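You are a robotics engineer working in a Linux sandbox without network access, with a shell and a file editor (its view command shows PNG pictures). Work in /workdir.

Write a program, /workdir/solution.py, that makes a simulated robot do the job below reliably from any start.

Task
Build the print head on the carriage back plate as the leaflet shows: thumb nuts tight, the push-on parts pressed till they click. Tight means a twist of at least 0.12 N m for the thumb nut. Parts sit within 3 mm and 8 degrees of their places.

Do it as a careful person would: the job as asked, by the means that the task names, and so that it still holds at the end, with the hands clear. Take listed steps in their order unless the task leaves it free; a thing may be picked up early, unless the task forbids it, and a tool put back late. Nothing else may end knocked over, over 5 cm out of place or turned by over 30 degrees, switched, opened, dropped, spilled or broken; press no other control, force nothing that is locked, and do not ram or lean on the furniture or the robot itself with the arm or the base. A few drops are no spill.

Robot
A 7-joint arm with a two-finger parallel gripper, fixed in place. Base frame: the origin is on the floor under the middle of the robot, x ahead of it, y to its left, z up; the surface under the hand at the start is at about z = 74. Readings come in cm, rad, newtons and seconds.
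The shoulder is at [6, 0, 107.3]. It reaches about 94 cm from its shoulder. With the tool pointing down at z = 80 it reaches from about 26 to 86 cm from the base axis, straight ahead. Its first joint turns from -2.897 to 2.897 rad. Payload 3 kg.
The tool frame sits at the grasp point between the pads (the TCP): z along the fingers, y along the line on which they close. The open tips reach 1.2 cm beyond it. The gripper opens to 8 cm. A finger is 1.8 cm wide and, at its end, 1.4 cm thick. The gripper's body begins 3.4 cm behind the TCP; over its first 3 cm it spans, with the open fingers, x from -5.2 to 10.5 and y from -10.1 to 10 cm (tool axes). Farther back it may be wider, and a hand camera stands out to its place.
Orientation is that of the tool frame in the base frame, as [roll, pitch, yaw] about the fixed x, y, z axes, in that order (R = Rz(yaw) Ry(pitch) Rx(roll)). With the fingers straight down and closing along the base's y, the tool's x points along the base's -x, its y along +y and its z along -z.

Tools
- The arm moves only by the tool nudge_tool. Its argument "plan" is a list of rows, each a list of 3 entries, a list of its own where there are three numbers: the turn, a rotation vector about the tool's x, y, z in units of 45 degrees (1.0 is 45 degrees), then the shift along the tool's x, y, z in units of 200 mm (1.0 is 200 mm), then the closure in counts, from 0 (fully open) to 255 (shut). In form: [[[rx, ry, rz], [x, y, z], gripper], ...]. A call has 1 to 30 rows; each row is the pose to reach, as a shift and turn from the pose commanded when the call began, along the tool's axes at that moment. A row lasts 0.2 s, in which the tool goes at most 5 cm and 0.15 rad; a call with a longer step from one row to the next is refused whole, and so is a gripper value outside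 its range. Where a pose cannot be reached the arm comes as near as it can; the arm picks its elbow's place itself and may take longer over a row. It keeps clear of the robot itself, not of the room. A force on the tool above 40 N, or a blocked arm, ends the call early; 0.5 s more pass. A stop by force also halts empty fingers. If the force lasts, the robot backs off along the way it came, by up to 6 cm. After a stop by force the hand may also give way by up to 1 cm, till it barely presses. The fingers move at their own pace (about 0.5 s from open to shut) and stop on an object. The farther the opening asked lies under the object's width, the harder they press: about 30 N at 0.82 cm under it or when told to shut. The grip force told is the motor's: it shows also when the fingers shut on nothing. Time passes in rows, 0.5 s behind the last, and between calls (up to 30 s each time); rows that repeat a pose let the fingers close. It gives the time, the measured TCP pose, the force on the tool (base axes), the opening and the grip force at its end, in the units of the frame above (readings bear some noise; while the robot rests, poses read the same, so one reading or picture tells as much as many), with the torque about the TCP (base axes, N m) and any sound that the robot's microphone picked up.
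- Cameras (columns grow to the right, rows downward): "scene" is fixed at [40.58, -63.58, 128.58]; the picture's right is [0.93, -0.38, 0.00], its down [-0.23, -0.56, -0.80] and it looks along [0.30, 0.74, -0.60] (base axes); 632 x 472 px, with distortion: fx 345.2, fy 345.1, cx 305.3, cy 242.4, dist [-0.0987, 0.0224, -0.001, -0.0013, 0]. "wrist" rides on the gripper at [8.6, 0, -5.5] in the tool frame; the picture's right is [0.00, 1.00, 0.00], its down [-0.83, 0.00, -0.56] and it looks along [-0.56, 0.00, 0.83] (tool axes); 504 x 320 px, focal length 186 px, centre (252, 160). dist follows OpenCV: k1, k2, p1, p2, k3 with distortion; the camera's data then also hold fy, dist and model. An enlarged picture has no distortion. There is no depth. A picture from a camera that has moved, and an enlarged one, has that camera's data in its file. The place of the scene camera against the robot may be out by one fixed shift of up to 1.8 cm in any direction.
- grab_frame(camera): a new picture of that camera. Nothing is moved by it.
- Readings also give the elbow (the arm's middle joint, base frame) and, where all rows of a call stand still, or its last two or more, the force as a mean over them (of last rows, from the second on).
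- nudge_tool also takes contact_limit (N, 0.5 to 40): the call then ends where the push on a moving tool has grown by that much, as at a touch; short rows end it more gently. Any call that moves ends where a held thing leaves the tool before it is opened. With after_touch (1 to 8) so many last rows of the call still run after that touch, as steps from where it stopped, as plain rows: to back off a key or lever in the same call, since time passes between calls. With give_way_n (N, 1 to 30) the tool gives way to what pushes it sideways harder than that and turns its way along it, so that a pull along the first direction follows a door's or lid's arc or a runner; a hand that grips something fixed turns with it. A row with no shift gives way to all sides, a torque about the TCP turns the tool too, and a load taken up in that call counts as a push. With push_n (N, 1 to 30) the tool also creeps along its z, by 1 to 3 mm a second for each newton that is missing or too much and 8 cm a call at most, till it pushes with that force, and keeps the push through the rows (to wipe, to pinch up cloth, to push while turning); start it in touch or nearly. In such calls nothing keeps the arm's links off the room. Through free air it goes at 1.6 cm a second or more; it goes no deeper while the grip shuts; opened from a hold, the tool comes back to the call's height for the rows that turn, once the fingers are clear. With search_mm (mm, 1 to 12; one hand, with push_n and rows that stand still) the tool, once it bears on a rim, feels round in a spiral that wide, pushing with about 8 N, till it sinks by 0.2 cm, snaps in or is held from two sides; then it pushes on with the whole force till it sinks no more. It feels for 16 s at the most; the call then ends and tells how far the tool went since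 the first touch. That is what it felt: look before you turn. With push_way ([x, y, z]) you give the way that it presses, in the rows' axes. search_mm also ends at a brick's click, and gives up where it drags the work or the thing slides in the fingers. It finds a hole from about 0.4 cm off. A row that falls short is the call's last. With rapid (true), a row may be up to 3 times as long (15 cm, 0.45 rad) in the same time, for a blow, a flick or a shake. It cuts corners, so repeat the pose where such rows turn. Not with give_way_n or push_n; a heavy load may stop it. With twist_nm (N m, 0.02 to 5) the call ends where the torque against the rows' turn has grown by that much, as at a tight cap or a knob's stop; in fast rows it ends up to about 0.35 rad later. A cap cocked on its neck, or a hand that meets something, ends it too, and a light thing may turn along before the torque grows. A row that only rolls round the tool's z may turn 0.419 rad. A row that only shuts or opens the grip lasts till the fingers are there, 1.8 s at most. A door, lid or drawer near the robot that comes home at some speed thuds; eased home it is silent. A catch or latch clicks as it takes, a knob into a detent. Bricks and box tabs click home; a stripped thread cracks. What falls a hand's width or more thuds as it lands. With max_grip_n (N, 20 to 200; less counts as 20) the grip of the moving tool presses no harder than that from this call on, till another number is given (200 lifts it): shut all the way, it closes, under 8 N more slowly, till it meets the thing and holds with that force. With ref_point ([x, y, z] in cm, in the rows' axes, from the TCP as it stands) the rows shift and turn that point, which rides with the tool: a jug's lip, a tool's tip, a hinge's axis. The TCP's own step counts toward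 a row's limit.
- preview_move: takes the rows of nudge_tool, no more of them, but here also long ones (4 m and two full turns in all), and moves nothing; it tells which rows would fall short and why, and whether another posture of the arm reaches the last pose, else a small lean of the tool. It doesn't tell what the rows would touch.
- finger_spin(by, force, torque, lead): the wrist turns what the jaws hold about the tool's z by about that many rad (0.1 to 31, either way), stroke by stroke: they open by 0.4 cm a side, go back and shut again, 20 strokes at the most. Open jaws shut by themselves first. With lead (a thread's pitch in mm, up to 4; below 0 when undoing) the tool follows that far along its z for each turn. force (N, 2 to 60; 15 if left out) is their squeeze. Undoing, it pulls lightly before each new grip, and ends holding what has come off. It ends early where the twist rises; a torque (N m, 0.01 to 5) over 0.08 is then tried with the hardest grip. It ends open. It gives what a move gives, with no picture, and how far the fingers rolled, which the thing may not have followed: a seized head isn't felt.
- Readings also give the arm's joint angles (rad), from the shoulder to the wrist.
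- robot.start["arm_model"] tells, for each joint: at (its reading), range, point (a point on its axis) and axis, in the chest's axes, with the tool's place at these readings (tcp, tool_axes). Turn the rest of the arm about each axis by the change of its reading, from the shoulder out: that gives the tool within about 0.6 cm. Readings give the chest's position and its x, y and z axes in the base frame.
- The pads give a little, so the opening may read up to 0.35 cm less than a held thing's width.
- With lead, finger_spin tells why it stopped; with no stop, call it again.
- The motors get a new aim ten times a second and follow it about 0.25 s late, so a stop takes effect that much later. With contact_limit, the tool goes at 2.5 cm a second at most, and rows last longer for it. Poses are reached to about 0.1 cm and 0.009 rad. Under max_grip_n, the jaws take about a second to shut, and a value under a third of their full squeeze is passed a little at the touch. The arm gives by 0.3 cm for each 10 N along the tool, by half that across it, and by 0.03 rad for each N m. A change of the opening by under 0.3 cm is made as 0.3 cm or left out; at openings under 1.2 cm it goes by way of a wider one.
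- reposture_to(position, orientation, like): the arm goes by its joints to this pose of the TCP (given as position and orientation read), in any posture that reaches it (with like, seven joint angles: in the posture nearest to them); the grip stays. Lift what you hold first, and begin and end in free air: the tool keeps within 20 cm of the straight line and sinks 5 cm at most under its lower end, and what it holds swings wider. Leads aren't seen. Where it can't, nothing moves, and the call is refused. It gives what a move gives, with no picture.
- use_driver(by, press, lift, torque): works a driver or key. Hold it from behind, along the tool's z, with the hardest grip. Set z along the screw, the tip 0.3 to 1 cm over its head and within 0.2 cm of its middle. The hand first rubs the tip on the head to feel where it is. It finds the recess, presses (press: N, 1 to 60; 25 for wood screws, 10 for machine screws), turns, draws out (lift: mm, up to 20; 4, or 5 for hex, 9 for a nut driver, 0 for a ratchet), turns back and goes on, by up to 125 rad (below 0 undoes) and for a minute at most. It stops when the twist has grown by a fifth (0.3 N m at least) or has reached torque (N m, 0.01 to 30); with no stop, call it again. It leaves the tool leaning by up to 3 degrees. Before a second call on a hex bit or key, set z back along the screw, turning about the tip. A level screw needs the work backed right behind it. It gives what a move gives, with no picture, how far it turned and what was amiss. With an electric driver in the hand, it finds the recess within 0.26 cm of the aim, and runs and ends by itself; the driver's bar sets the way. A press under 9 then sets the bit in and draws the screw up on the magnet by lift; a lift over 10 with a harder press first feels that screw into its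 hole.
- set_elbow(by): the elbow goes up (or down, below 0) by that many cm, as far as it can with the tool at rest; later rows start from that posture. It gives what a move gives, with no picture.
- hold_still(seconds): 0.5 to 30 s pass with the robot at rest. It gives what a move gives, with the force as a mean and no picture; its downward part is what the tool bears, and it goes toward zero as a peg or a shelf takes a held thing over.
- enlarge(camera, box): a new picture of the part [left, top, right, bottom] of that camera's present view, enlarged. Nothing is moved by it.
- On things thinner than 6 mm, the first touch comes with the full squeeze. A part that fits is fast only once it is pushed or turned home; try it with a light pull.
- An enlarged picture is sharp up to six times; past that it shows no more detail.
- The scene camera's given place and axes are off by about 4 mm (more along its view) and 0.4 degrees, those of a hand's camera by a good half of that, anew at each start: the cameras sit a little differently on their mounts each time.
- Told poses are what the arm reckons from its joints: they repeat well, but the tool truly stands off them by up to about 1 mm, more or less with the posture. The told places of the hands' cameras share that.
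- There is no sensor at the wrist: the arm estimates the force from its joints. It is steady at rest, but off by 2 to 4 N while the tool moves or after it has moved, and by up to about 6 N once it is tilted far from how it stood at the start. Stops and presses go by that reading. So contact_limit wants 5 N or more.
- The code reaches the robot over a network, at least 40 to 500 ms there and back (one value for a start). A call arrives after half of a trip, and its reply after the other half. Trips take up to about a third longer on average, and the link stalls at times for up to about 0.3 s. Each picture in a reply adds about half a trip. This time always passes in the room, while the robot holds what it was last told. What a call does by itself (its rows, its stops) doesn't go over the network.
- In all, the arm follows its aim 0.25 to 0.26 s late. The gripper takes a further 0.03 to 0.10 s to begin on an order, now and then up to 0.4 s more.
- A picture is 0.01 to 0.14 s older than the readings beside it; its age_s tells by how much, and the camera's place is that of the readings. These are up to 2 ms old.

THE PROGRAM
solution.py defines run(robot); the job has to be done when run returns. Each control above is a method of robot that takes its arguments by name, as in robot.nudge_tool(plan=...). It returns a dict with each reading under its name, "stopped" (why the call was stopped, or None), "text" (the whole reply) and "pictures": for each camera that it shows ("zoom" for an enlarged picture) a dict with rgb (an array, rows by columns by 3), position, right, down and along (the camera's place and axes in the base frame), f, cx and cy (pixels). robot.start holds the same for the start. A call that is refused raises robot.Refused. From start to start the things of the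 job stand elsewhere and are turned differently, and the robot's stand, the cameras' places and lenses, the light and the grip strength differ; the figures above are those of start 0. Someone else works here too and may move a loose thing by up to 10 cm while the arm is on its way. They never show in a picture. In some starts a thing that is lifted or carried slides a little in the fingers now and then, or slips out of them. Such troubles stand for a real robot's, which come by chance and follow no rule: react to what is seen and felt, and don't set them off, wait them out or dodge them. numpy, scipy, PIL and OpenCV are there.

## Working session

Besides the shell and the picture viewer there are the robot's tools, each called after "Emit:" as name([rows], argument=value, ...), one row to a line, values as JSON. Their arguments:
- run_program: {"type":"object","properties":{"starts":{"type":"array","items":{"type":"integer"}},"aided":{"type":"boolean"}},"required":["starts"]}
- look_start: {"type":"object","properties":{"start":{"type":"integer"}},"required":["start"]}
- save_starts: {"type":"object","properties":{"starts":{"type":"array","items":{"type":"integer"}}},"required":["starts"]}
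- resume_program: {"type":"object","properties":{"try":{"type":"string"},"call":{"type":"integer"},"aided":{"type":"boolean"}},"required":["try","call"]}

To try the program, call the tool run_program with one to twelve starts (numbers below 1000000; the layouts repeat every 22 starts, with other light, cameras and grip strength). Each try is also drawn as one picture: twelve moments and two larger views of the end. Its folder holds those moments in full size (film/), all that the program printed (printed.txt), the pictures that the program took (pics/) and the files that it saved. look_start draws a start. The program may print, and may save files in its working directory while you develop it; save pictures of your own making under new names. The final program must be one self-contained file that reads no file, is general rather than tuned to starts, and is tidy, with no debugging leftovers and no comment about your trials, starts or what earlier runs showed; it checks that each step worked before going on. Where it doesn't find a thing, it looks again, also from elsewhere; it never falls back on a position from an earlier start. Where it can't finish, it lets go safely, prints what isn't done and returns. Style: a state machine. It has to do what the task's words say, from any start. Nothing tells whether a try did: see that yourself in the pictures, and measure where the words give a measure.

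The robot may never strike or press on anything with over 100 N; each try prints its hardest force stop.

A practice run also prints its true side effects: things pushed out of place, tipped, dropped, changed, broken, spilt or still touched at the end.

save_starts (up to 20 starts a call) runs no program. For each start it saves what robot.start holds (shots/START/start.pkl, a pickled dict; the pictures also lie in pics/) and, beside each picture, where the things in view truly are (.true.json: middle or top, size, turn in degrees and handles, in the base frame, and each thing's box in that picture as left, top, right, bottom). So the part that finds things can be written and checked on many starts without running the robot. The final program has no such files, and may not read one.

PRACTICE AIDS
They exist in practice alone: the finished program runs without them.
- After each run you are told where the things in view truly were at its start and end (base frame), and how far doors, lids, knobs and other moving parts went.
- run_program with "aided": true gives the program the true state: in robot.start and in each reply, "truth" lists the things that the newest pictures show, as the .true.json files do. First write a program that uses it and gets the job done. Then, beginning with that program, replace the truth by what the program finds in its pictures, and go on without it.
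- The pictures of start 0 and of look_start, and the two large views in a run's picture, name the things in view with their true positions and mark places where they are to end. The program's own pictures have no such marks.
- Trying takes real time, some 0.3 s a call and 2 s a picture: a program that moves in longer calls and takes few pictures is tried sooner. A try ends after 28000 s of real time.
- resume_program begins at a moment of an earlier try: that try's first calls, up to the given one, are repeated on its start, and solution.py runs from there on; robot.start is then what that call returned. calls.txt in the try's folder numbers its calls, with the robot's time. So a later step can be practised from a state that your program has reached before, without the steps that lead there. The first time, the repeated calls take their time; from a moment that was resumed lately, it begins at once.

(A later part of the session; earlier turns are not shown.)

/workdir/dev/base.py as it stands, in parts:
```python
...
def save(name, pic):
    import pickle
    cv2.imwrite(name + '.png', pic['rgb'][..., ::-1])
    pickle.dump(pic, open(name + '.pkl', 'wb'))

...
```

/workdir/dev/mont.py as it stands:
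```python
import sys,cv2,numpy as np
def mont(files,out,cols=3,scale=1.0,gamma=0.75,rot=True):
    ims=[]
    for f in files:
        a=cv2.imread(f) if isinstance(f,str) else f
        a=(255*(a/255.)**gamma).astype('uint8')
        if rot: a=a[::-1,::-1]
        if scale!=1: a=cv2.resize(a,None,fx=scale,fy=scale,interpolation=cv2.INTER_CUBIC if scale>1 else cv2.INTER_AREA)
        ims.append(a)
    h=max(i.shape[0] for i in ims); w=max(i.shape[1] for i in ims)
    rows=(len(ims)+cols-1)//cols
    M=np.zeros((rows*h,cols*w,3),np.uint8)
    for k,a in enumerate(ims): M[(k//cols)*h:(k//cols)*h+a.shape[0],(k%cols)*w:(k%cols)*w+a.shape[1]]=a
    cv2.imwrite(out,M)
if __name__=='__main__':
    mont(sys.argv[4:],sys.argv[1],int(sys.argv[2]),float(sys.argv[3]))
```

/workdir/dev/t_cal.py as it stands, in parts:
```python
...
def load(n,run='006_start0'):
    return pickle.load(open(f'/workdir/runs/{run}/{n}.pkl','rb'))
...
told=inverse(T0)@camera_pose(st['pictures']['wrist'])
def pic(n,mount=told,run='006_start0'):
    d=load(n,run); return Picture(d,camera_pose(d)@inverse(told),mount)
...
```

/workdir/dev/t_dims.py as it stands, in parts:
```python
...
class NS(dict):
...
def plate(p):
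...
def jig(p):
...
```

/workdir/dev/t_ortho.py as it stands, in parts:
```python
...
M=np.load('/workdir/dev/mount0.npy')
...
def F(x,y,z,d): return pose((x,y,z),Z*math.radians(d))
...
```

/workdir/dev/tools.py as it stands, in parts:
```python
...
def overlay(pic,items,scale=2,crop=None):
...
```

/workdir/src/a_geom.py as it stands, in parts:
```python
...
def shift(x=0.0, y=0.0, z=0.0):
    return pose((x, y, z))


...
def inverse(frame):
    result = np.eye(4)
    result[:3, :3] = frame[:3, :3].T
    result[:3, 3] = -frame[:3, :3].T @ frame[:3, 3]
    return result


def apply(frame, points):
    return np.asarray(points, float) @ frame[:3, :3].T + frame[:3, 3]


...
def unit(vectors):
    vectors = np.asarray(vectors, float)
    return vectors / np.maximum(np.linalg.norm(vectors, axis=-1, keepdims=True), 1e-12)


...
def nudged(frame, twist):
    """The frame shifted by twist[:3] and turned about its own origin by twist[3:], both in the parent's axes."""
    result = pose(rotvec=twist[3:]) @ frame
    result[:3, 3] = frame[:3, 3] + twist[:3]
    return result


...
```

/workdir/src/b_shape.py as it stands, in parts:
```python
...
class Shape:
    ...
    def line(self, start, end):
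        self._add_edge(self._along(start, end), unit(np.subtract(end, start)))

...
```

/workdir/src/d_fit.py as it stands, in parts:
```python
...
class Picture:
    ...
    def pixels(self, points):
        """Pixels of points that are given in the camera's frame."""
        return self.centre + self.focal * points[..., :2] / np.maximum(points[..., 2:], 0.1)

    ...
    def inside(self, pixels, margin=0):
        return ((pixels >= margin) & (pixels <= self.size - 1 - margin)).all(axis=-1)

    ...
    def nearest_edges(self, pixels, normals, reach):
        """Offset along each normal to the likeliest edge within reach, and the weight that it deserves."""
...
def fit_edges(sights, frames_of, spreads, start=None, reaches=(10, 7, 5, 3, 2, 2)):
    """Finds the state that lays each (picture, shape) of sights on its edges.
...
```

View /workdir/pics/m0.png

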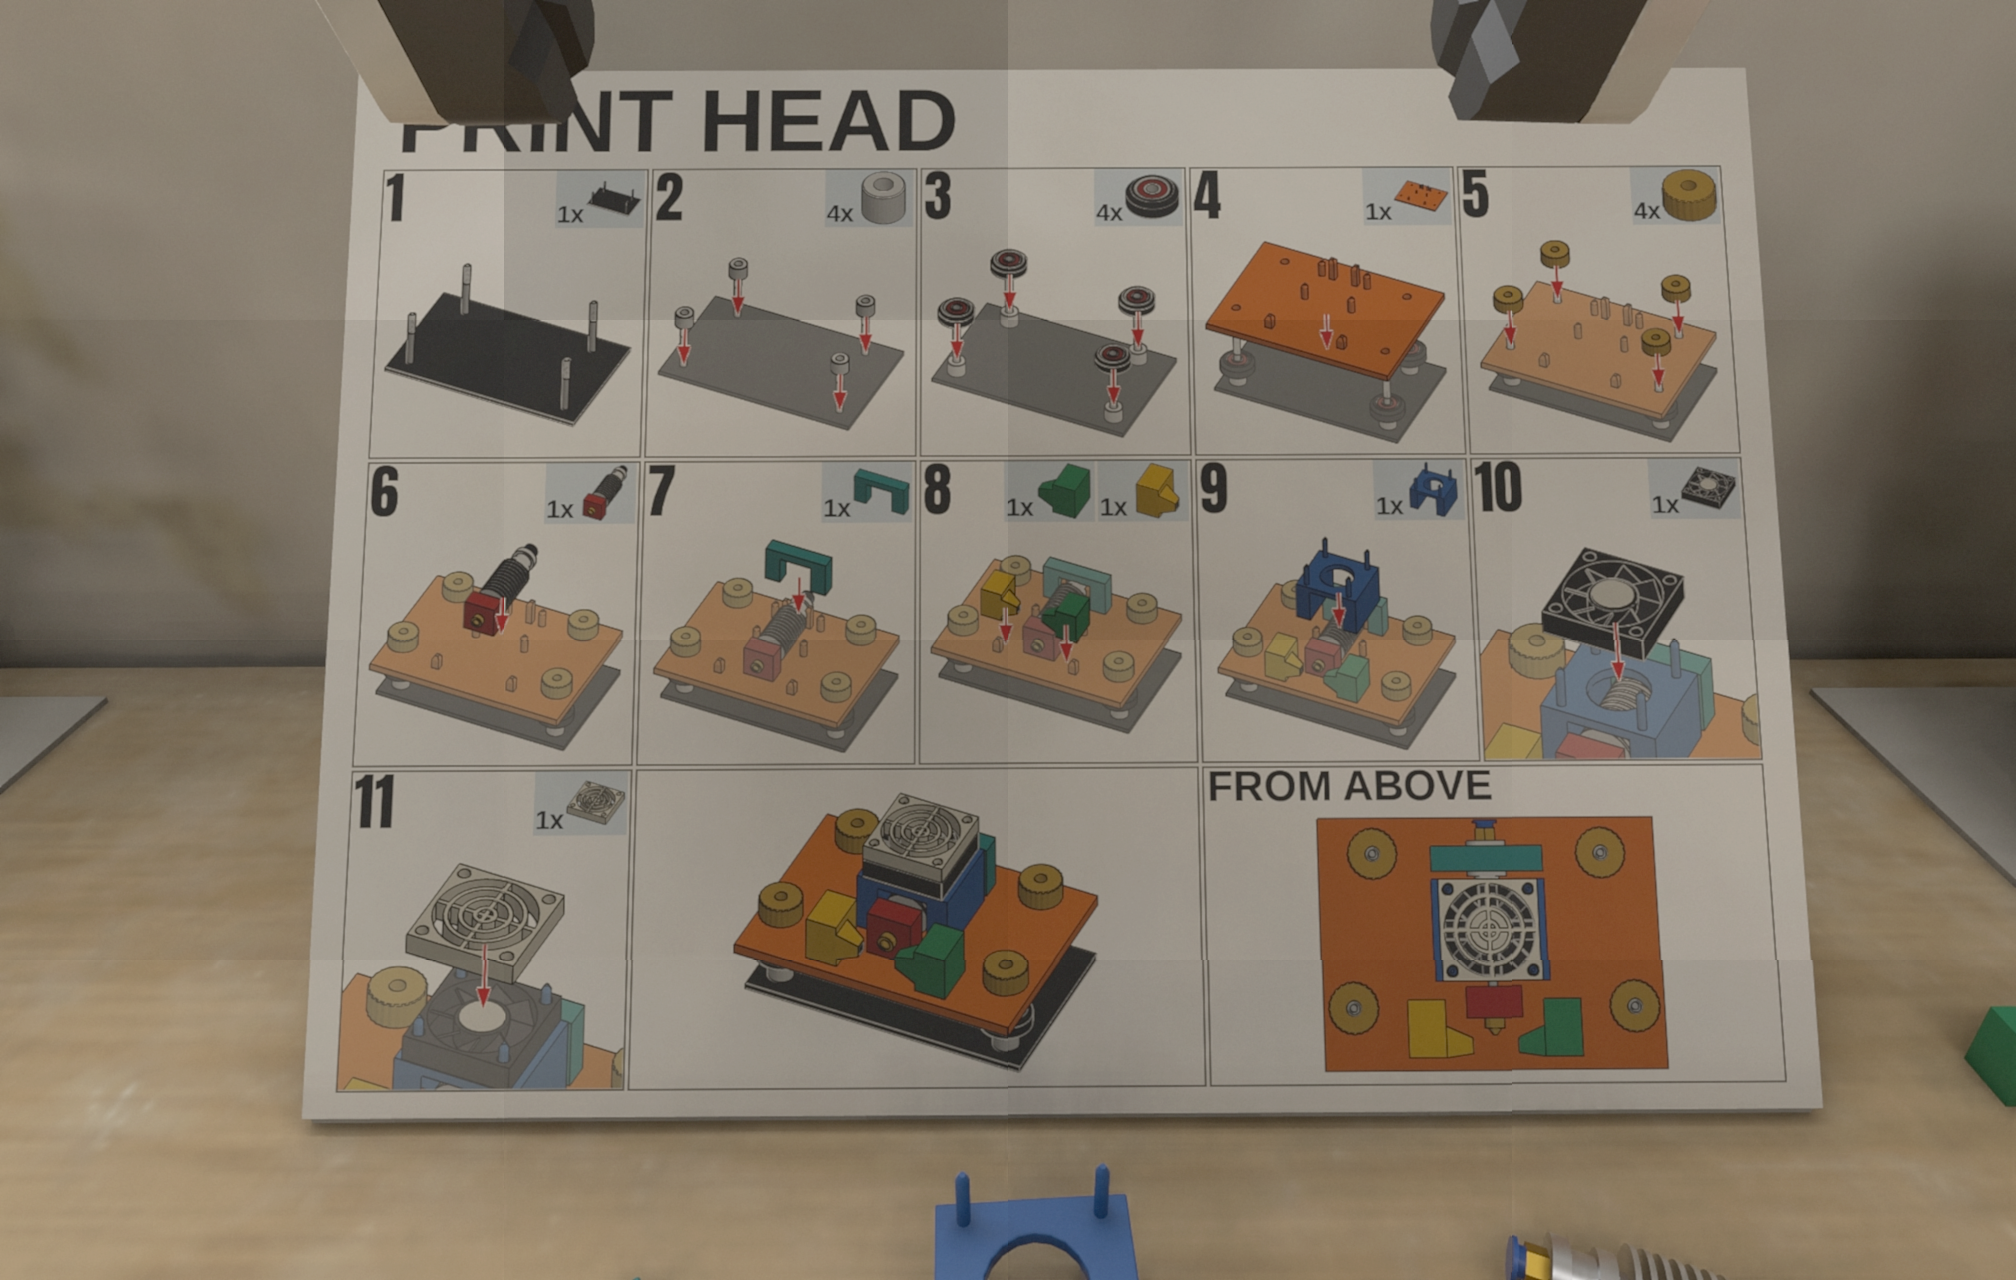

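View /workdir/pics/a.png

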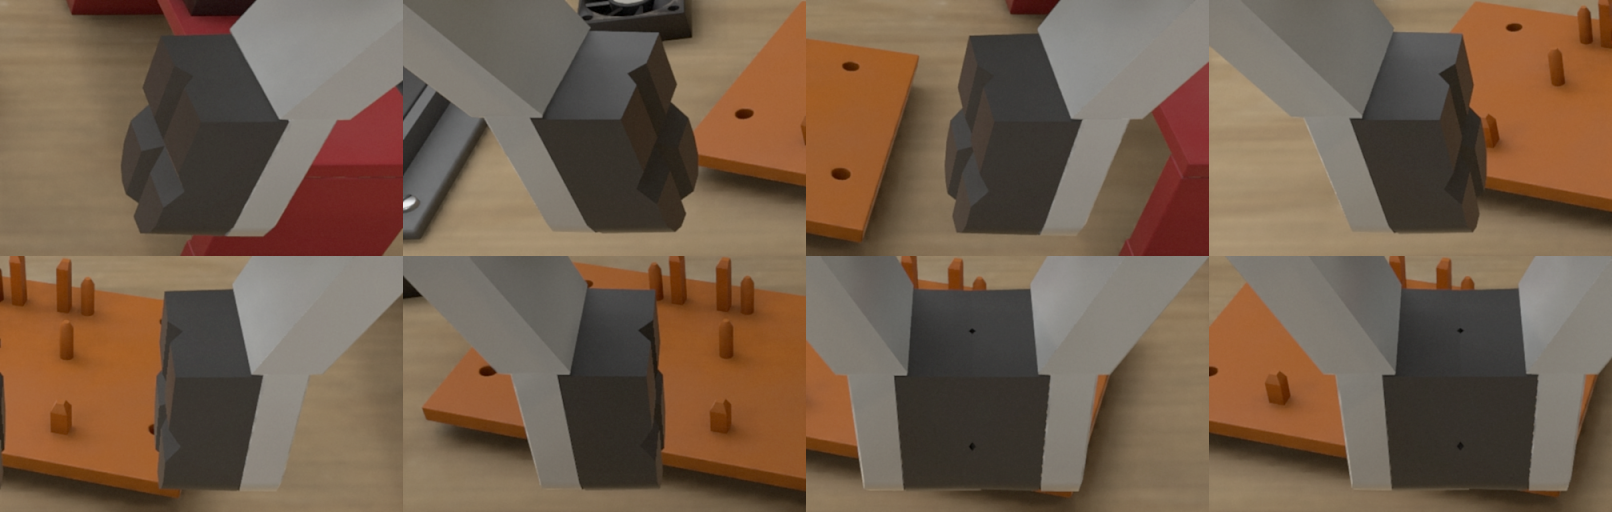

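```bash
cd /workdir; cat dev/t_ortho.py | head -20; cat > dev/t_fin.py <<'EOF'
from t_ortho import *
# back-project hand-picked planes: draw a grid on the plane x=0.9 over the finger pictures
ims=[]
for n in ('fin00','fin01','fin20','fin21'):
    d=load(n,'007_start0'); p=pic(n,M,'007_start0'); w=d['width']; g=1 if n[-1]=='1' else -1
    C=inverse(M)
    # rectify on plane x=0.9
    ys=np.arange(-1.0,3.2,.01); zs=np.arange(-3,1.6,.01)
    Yg,Zg=np.meshgrid(ys,zs)
    for gg in (1,-1):
        P=np.stack([0*Yg+.9,gg*(w/2+Yg),Zg],-1); px=p.pixels(apply(C,P))
        if p.inside(px).mean()>.5 and p.inside(px)[330,150]: break
    im=cv2.remap(p.rgb[...,::-1],px[...,0].astype('f4'),px[...,1].astype('f4'),cv2.INTER_CUBIC)
    im=(255*(im/255.)**.7).astype('uint8')
    for y in np.arange(-1,3.2,.5): im[::4,int(round((y+1)*100))]=(0,255,0) if y else (0,0,255)
    for z in np.arange(-3,1.6,.5): im[int(round((z+3)*100)),::4]=(0,255,0) if z else (0,0,255)
    ims.append(im); print(n,w,gg)
mont(ims,'/workdir/pics/a.png',4,gamma=1,rot=False)
print(M.round(3)); print(told.round(3))
EOF
cd dev; python3 t_fin.py
```

```text
from t_cal import *
M=np.load('/workdir/dev/mount0.npy')
def ortho(p,frame,xs,ys,res,step=1.0):
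    gx,gy=np.meshgrid(np.arange(xs[0],xs[1],res),np.arange(ys[1],ys[0],-res))
    im=sample(p.rgb,p.project(apply(frame,np.stack([gx,gy,0*gx],-1))))[...,::-1]
    im=np.ascontiguousarray((255*(im/255.)**0.7).astype('uint8')); g=im.copy()
    for x in np.arange(math.ceil(xs[0]/step)*step,xs[1],step):
        u=int(round((x-xs[0])/res)); cv2.line(g,(u,0),(u,9999),(255,255,255) if abs(x)>1e-6 else (255,0,0),1); cv2.putText(im,f'{x:g}',(u+2,12),0,.4,(0,0,0)); cv2.putText(g,f'{x:g}',(u+2,12),0,.4,(0,0,0))
    for y in np.arange(math.ceil(ys[0]/step)*step,ys[1],step):
        v=int(round((ys[1]-y)/res)); cv2.line(g,(0,v),(9999,v),(255,255,255) if abs(y)>1e-6 else (255,0,0),1); cv2.putText(im,f'{y:g}',(2,v-2),0,.4,(0,0,0)); cv2.putText(g,f'{y:g}',(2,v-2),0,.4,(0,0,0))
    return cv2.addWeighted(im,.6,g,.4,0)
def F(x,y,z,d): return pose((x,y,z),Z*math.radians(d))
if __name__=='__main__':
    r7='007_start0'
    ims=[ortho(pic('plate1',M,r7),F(61.55,-7.85,74.6,-106),(-9,9),(-6,6),.02),
     ortho(pic('jig2',M,r7),F(60.5,16.5,74.7,-90),(-10,10),(-6.5,6.5),.0222),
     ortho(pic('hot0',M),F(76.75,2.05,75.1,-21+90),(-4.5,4.5),(-3,3),.01,.5),
     ortho(pic('clamp2',M),F(75.45,26.75,75.0,32),(-3,3),(-2,2),.00667,.5),
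     ortho(pic('yel0',M,r7),F(76.05,-10.55,76.2,-17),(-3,3),(-2,2),.00667,.5),
     ortho(pic('guard1',M),F(40.665,18.2,74.77,-84),(-3,3),(-2,2),.00667,.5)]
fin00 8.01 -1
fin01 8.01 1
fin20 2.01 -1
fin21 2.01 1
[[-1.000e-03 -8.270e-01 -5.620e-01  8.475e+00]
 [ 1.000e+00 -1.000e-03  1.000e-03 -2.300e-02]
 [-1.000e-03 -5.620e-01  8.270e-01 -5.520e+00]
 [ 0.000e+00  0.000e+00  0.000e+00  1.000e+00]]
[[ 1.00e-03 -8.27e-01 -5.62e-01  8.44e+00]
 [ 1.00e+00  1.00e-03 -0.00e+00 -4.00e-02]
 [ 1.00e-03 -5.62e-01  8.27e-01 -5.52e+00]
 [ 0.00e+00  0.00e+00  0.00e+00  1.00e+00]]
```

View /workdir/pics/a.png

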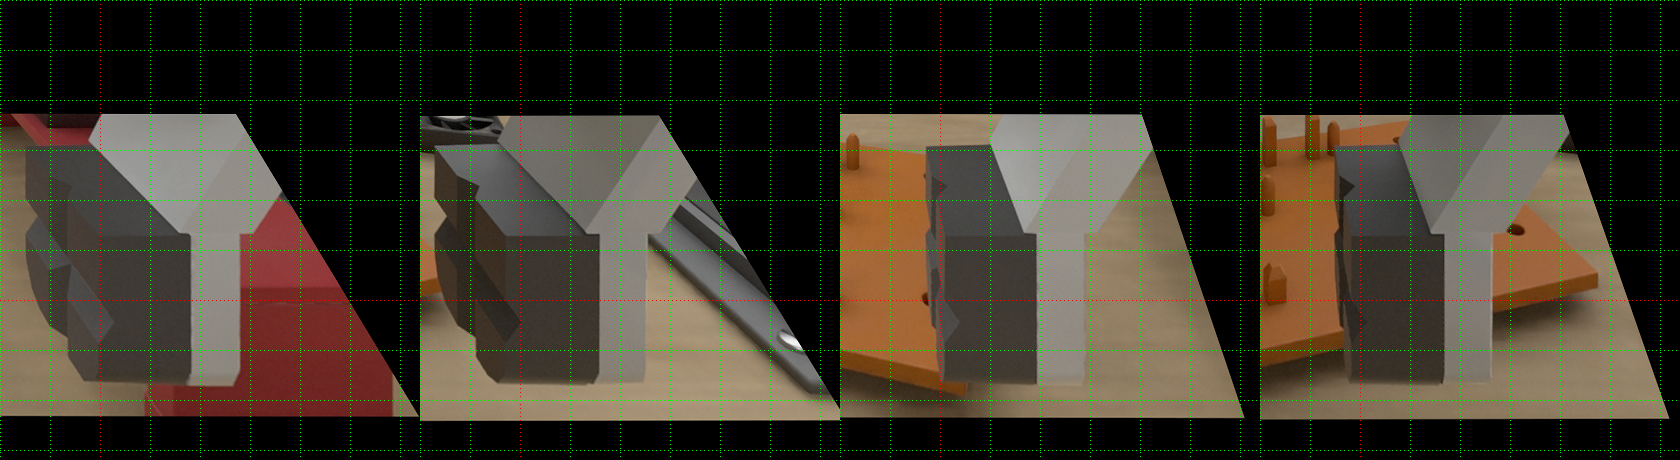

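```bash
cd /workdir/dev; cat > t_fin.py <<'EOF'
import sys; sys.argv=['x','none']
from t_dims import *
for n in ['jig%d'%k for k in range(5)]+['stud00','stud01','stud02','plate0','plate1','plate2']:
    p=pic(n,told,r7); print(n,p.tool[:3,3].round(2),np.degrees(Rotation.from_matrix(p.tool[:3,:3]).as_euler('xyz')).round(1),round(p.focal))
for n in ['wheel%d'%k for k in range(3)]:
    p=pic(n,told); print(n,p.tool[:3,3].round(2),np.degrees(Rotation.from_matrix(p.tool[:3,:3]).as_euler('xyz')).round(1),round(p.focal))
EOF
python3 t_fin.py; python3 - <<'EOF'
import pickle,numpy as np
s=pickle.load(open('/workdir/shots/0/start.pkl','rb'))
print(s.keys()); print(s['arm_model']); print({k:(v if k!='rgb' else 0) for k,v in s['pictures']['wrist'].items()})
EOF
```

```text
jig0 [61.21 17.07 92.43] [179.9  -0.3  94.1] 499
jig1 [61.1  17.16 92.36] [179.9   0.3 137. ] 496
jig2 [60.96 16.99 92.48] [-179.7   -0.3 -179.9] 500
jig3 [60.98 16.89 92.3 ] [ 1.800e+02 -1.000e-01 -1.371e+02] 496
jig4 [61.05 16.77 92.47] [-179.8    0.2  -93.9] 498
stud00 [63.87 23.13 81.74] [-180.     0.   111.2] 1117
stud01 [62.61 21.41 81.76] [179.9   0.2 179.9] 1117
stud02 [63.71 19.56 81.85] [-1.796e+02 -1.000e-01 -1.112e+02] 1115
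plate0 [61.75 -8.4  87.9 ] [-179.8   -0.2   93.9] 484
plate1 [62.16 -7.91 87.92] [-180.     0.5  164. ] 482
plate2 [61.67 -7.31 87.9 ] [ 179.9   -0.3 -105.6] 483
wheel0 [72.06 29.53 82.88] [-179.9   -0.3 -179.6] 1115
wheel1 [63.61 29.09 83.44] [-179.8    0.4 -128.3] 1115
wheel2 [63.7  30.   83.43] [-179.7    0.   127.9] 1117
dict_keys(['stopped', 'text', 'time_s', 'position', 'orientation', 'ft_force', 'wrist_torque', 'gripper_width', 'grasp_force', 'joint angles', 'elbow', 'chest position', 'chest axes', 'pictures', 'arm_model'])
{'at': [0.01309, -0.24068, -0.25325, 2.28097, -0.06789, 1.09519, -0.20333], 'range': [[-2.86234, 2.86234], [-1.72788, 1.72788], [-2.86234, 2.86234], [0.10472, 3.03687], [-2.86234, 2.86234], [-0.57596, 3.12414], [-3.64774, 2.07694]], 'point': [[6.0, 0.0, 0.0], [6.0, 0.0, 0.0], [-1.53, -0.1, 30.69], [6.25, -2.06, 32.59], [43.27, -10.22, 22.31], [43.27, -10.22, 22.31], [51.89, -11.99, 11.61]], 'axis': [[0.0, 0.0, 1.0], [-0.0131, 0.9999, 0.0], [-0.2383, -0.0031, 0.9712], [0.2306, 0.9712, 0.0597], [0.8707, -0.1786, -0.4582], [0.2006, 0.9797, -0.0007], [-0.0006, -0.0005, -1.0]], 'slides': [False, False, False, False, False, False, False], 'tcp': [51.88, -12.0, 1.61], 'tool_axes': [[-1.0, -0.0013, 0.0006], [-0.0013, 1.0, -0.0005], [-0.0006, -0.0005, -1.0]]}
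{'position': array([ 43.46, -12.03, 114.44]), 'right': array([-0.0023,  1.    , -0.0015]), 'down': array([0.8271, 0.0027, 0.5621]), 'along': array([ 0.5621,  0.    , -0.8271]), 'f': 186.1, 'cx': 252.0, 'cy': 160.0, 'age_s': 0.021, 'rgb': 0}
```

```bash
cd /workdir/dev; cat > t_fin.py <<'EOF'
import sys; sys.argv=['x','none']
from t_dims import *
J=jig(NS(w=8.8,d=5.2,jx=0,jy=.5,h0=.3,ow=7.37,od=4.78,iw=6.94,id=4.33,h1=1.0,ax=4.6,ay=3.5,bx=5.6,by=-2.5,z1=.95,zt=3.55,r0=.234,r=.253,top=5.02,ch=.2,rt=.155,sx=8.12,sy=4.0,sz=.44,sr=.34))
PL=plate(NS(w=6.8,d=4.9,z0=.58,z1=1.03,ax=4.6,ay=3.5,bx=5.6,by=-2.5,hr=.29,cx=1.7,cy=3.3,ch=1.2,sx=1.75,sy=.5,sh=1.2,pt=.25,pr=.235,ptr=.1,dr=.265,dx=2.7,dy=-3.3,dh=.97,dt=.3,dtr=.125,f0=.64,f1=1.06,f2=.78,fd=.25,fd2=.114,fy=3.3,fh=1.72,ft=.2))
S=[(pic(n,told,r7),J,0) for n in ['jig%d'%k for k in range(5)]+[f'stud{j}{k}' for j in(0,1) for k in range(3)]]+[(pic(f'{n}{k}',told,r7),PL,1) for n in('plate','peg0','peg2') for k in range(3)]
FF=[F(60.62,16.48,74,-89.9),F(61.55,-7.8,74,-106.4)]
def fr(x):
    m=nudged(M,x[:6])
    return [inverse(shift(*x[14+3*k:17+3*k])@p.tool@m)@nudged(FF[i],np.r_[x[6+4*i:9+4*i],0,0,x[9+4*i]]) for k,(p,s,i) in enumerate(S)]
f=fit_edges([s[:2] for s in S],fr,[.3,.3,.3,.005,.005,.005]+[.3,.3,.001,.1]*2+[.02]*(3*len(S)),reaches=(12,10,8,6,4,3,2,2))
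print(f.state[:6].round(4),f.spread[:6].round(4)); print(f.state[6:14].reshape(-1,4).round(3)); print(np.round(f.shares,2)); print(f.state[14:].reshape(-1,3).round(2).T)
M2=nudged(M,f.state[:6]); print(M2.round(4)); np.save('mount0b.npy',M2)
EOF
python3 t_fin.py
```

```text
[ 0.0431  0.0128  0.0353  0.0004 -0.0022  0.0008] [0.0105 0.0159 0.0077 0.0004 0.0005 0.0014]
[[-0.008 -0.004 -0.    -0.001]
 [ 0.07  -0.005  0.    -0.   ]]
[0.82 0.84 0.9  0.88 0.85 0.79 0.76 0.68 0.78 0.79 0.83 0.85 0.85 0.89
 0.89 0.9  0.91 0.9  0.83 0.89]
[[-0.01  0.    0.02 -0.02 -0.01  0.01  0.02 -0.01  0.01  0.02 -0.02 -0.01
  -0.01  0.01 -0.01 -0.01  0.01 -0.01  0.    0.01]
 [ 0.    0.01  0.    0.01  0.01 -0.01  0.   -0.    0.01 -0.01 -0.02 -0.
   0.   -0.01  0.01  0.   -0.01  0.    0.   -0.  ]
 [-0.   -0.01 -0.01  0.01  0.    0.02  0.02  0.    0.01  0.02 -0.01  0.
  -0.01  0.    0.   -0.01 -0.   -0.   -0.03 -0.01]]
[[-1.4000e-03 -8.2600e-01 -5.6360e-01  8.5181e+00]
 [ 1.0000e+00 -1.6000e-03 -1.0000e-04 -1.0500e-02]
 [-8.0000e-04 -5.6360e-01  8.2600e-01 -5.4849e+00]
 [ 0.0000e+00  0.0000e+00  0.0000e+00  1.0000e+00]]
```

```bash
cd /workdir/dev; cat > t_fin2.py <<'EOF'
import sys; sys.argv=['x','none']
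from t_dims import *
M2=np.load('mount0b.npy')
def finger(p,w):
    s=Shape(.06)
    for g in(-1,1):
        y=lambda v:g*(w/2+v)+p.oy
        s.line((p.xf,y(.1),p.z0),(p.xf,y(.75),p.z0))      # top front edge
        s.line((p.xf,y(.25),p.z1),(p.xf,y(.8),p.z1))   # tip edge
        s.line((p.xb,y(.0),p.z0),(p.xb,y(.6),p.z0))  # top back edge
        s.line((p.xf,y(p.c0),p.z0+.05),(p.xf,y(p.c1),p.z1-.1))
        s.line((p.xf,y(p.d0),p.z0+.05),(p.xf,y(p.d1),p.z1-.15))
    return s
names=[f'fin{k}{j}' for k in range(4) for j in range(2)]
P=[pic(n,M2,r7) for n in names]; W=[load(n,r7)['width'] for n in names]
par=dict(xf=.78,xb=-.95,z0=-.57,z1=.96,c0=.95,c1=.95,d0=1.43,d1=1.43,oy=-.05); keys=list(par); x=np.array(list(par.values()))
import t_dims
C=inverse(M2)
for reach in(10,8,6,4,3,2,2):
    ms=[];
    t_dims.COUNTS=None
    def pts(x):
        out=[]
        for w in W:
            t_dims.CI=0; out.append(finger(NS(zip(keys,x)),w))
        return out
    t_dims.COUNTS=[]; S=pts(x)
    for p,s in zip(P,S):
        px=p.pixels(apply(C,s.points)); al=p.pixels(apply(C,s.points+.01*s.tangents))-px; nr=unit(al)[:,::-1]*(1,-1)
        off,w=p.nearest_edges(px,nr,reach); ms.append((nr,(px*nr).sum(1)+off,w*p.inside(px,3)))
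    res=lambda x:np.concatenate([(p.pixels(apply(C,s.points))*nr).sum(1)-g for p,s,(nr,g,w) in zip(P,pts(x),ms)])
    r=res(x); J=np.stack([res(x+d)-r for d in np.eye(len(x))*1e-4],1)/1e-4; w=np.concatenate([m[2] for m in ms])/(1+(r/(.5*reach))**2)**2
    N=J.T@(J*w[:,None])+np.eye(len(x))*10; x=x-np.linalg.solve(N,J.T@(w*r))
print(dict(zip(keys,x.round(3))),np.sqrt(np.diag(np.linalg.inv(N))).round(3))
mont([overlay(p,[(s,C)],.8) for p,s in zip(P,pts(x))],'/workdir/pics/a.png',4,gamma=1)
EOF
python3 t_fin2.py
```

```text
{'xf': np.float64(0.802), 'xb': np.float64(-0.96), 'z0': np.float64(-0.543), 'z1': np.float64(0.959), 'c0': np.float64(0.933), 'c1': np.float64(0.934), 'd0': np.float64(1.429), 'd1': np.float64(1.423), 'oy': np.float64(-0.059)} [0.004 0.006 0.003 0.004 0.003 0.003 0.003 0.003 0.001]
```

View /workdir/pics/a.png

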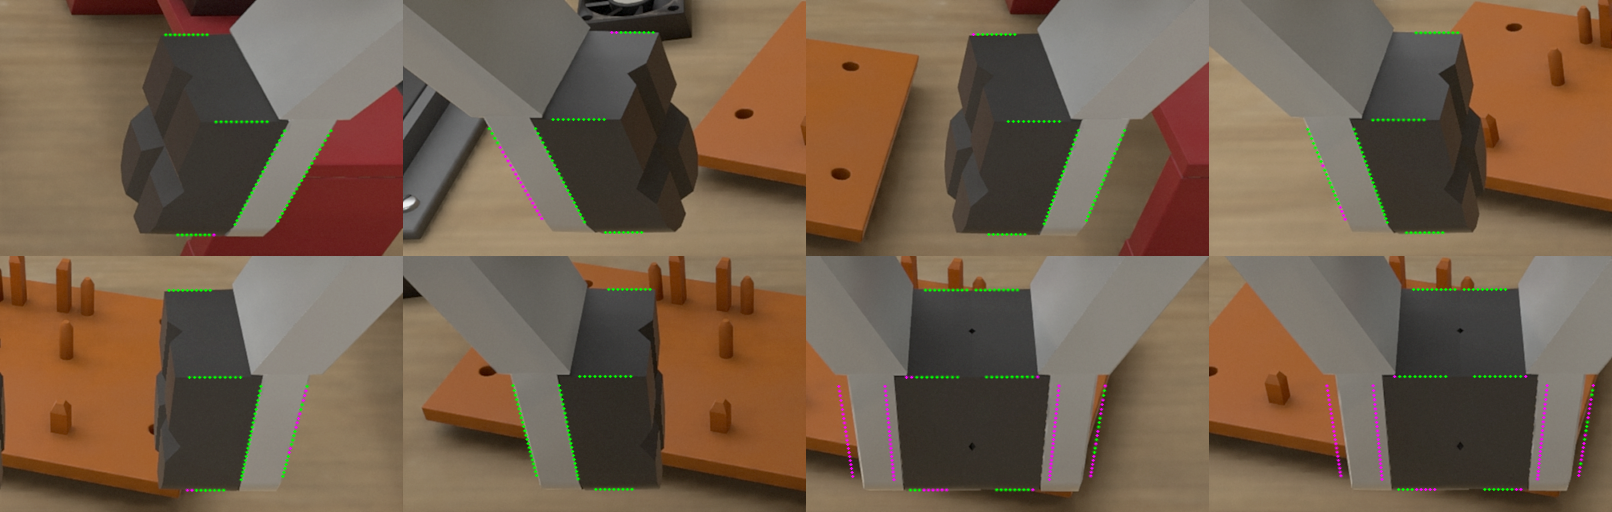

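```bash
cd /workdir; python3 - <<'EOF'
import pickle,numpy as np,sys,cv2
sys.path.insert(0,'dev')
from mont import mont
ims=[]
for k in range(20):
    s=pickle.load(open(f'shots/{k}/start.pkl','rb')); im=np.ascontiguousarray(s['pictures']['wrist']['rgb'][:250,:,::-1][::-1,::-1]); cv2.putText(im,str(k),(5,20),0,.7,(0,255,0),2); ims.append(im)
    print(k,s['position'],s['orientation'][2],np.round(s['pictures']['scene']['position']),round(s['pictures']['wrist']['f']))
mont(ims,'pics/a.png',4,rot=False,gamma=.85)
EOF
```

```text
0 [51.9, -11.98, 108.92] -3.14 [ 41. -64. 129.] 186
1 [39.28, 28.5, 101.83] -3.141 [ 40. -49. 145.] 186
2 [43.25, 33.0, 98.1] 3.141 [  6. -64. 144.] 186
3 [8.91, 38.45, 103.36] 3.14 [ 40. -48. 145.] 186
4 [49.3, -18.71, 105.2] 3.142 [  6. -64. 145.] 186
5 [38.83, 29.8, 106.21] -3.135 [ 23. -49. 144.] 186
6 [5.41, 40.72, 102.81] 3.14 [ 39.  64. 128.] 186
7 [24.83, 37.68, 104.35] -3.141 [ 40.  50. 144.] 186
8 [48.16, -7.13, 106.31] -3.141 [  7. -65. 145.] 186
9 [44.0, 13.04, 103.01] -3.142 [ 22.  49. 144.] 186
10 [5.24, 41.79, 105.59] -3.141 [ 39.  66. 144.] 186
11 [42.32, 33.81, 106.84] 3.141 [ 23. -64. 144.] 186
12 [43.41, 21.72, 99.61] -3.14 [ 40. -64. 144.] 186
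13 [41.16, 37.94, 100.83] -3.141 [  6. -49. 144.] 186
14 [48.33, 9.47, 99.37] -3.14 [ 40.  64. 129.] 186
15 [41.19, 16.81, 107.73] -3.14 [  6.  65. 144.] 186
16 [53.43, 7.53, 102.48] -3.141 [  6. -49. 128.] 186
17 [21.58, 41.9, 108.59] -3.142 [ 40.  64. 144.] 186
18 [46.55, -11.6, 108.25] 3.141 [ 23.  49. 129.] 186
19 [45.94, -7.6, 100.03] -3.14 [  5. -63. 129.] 186
```

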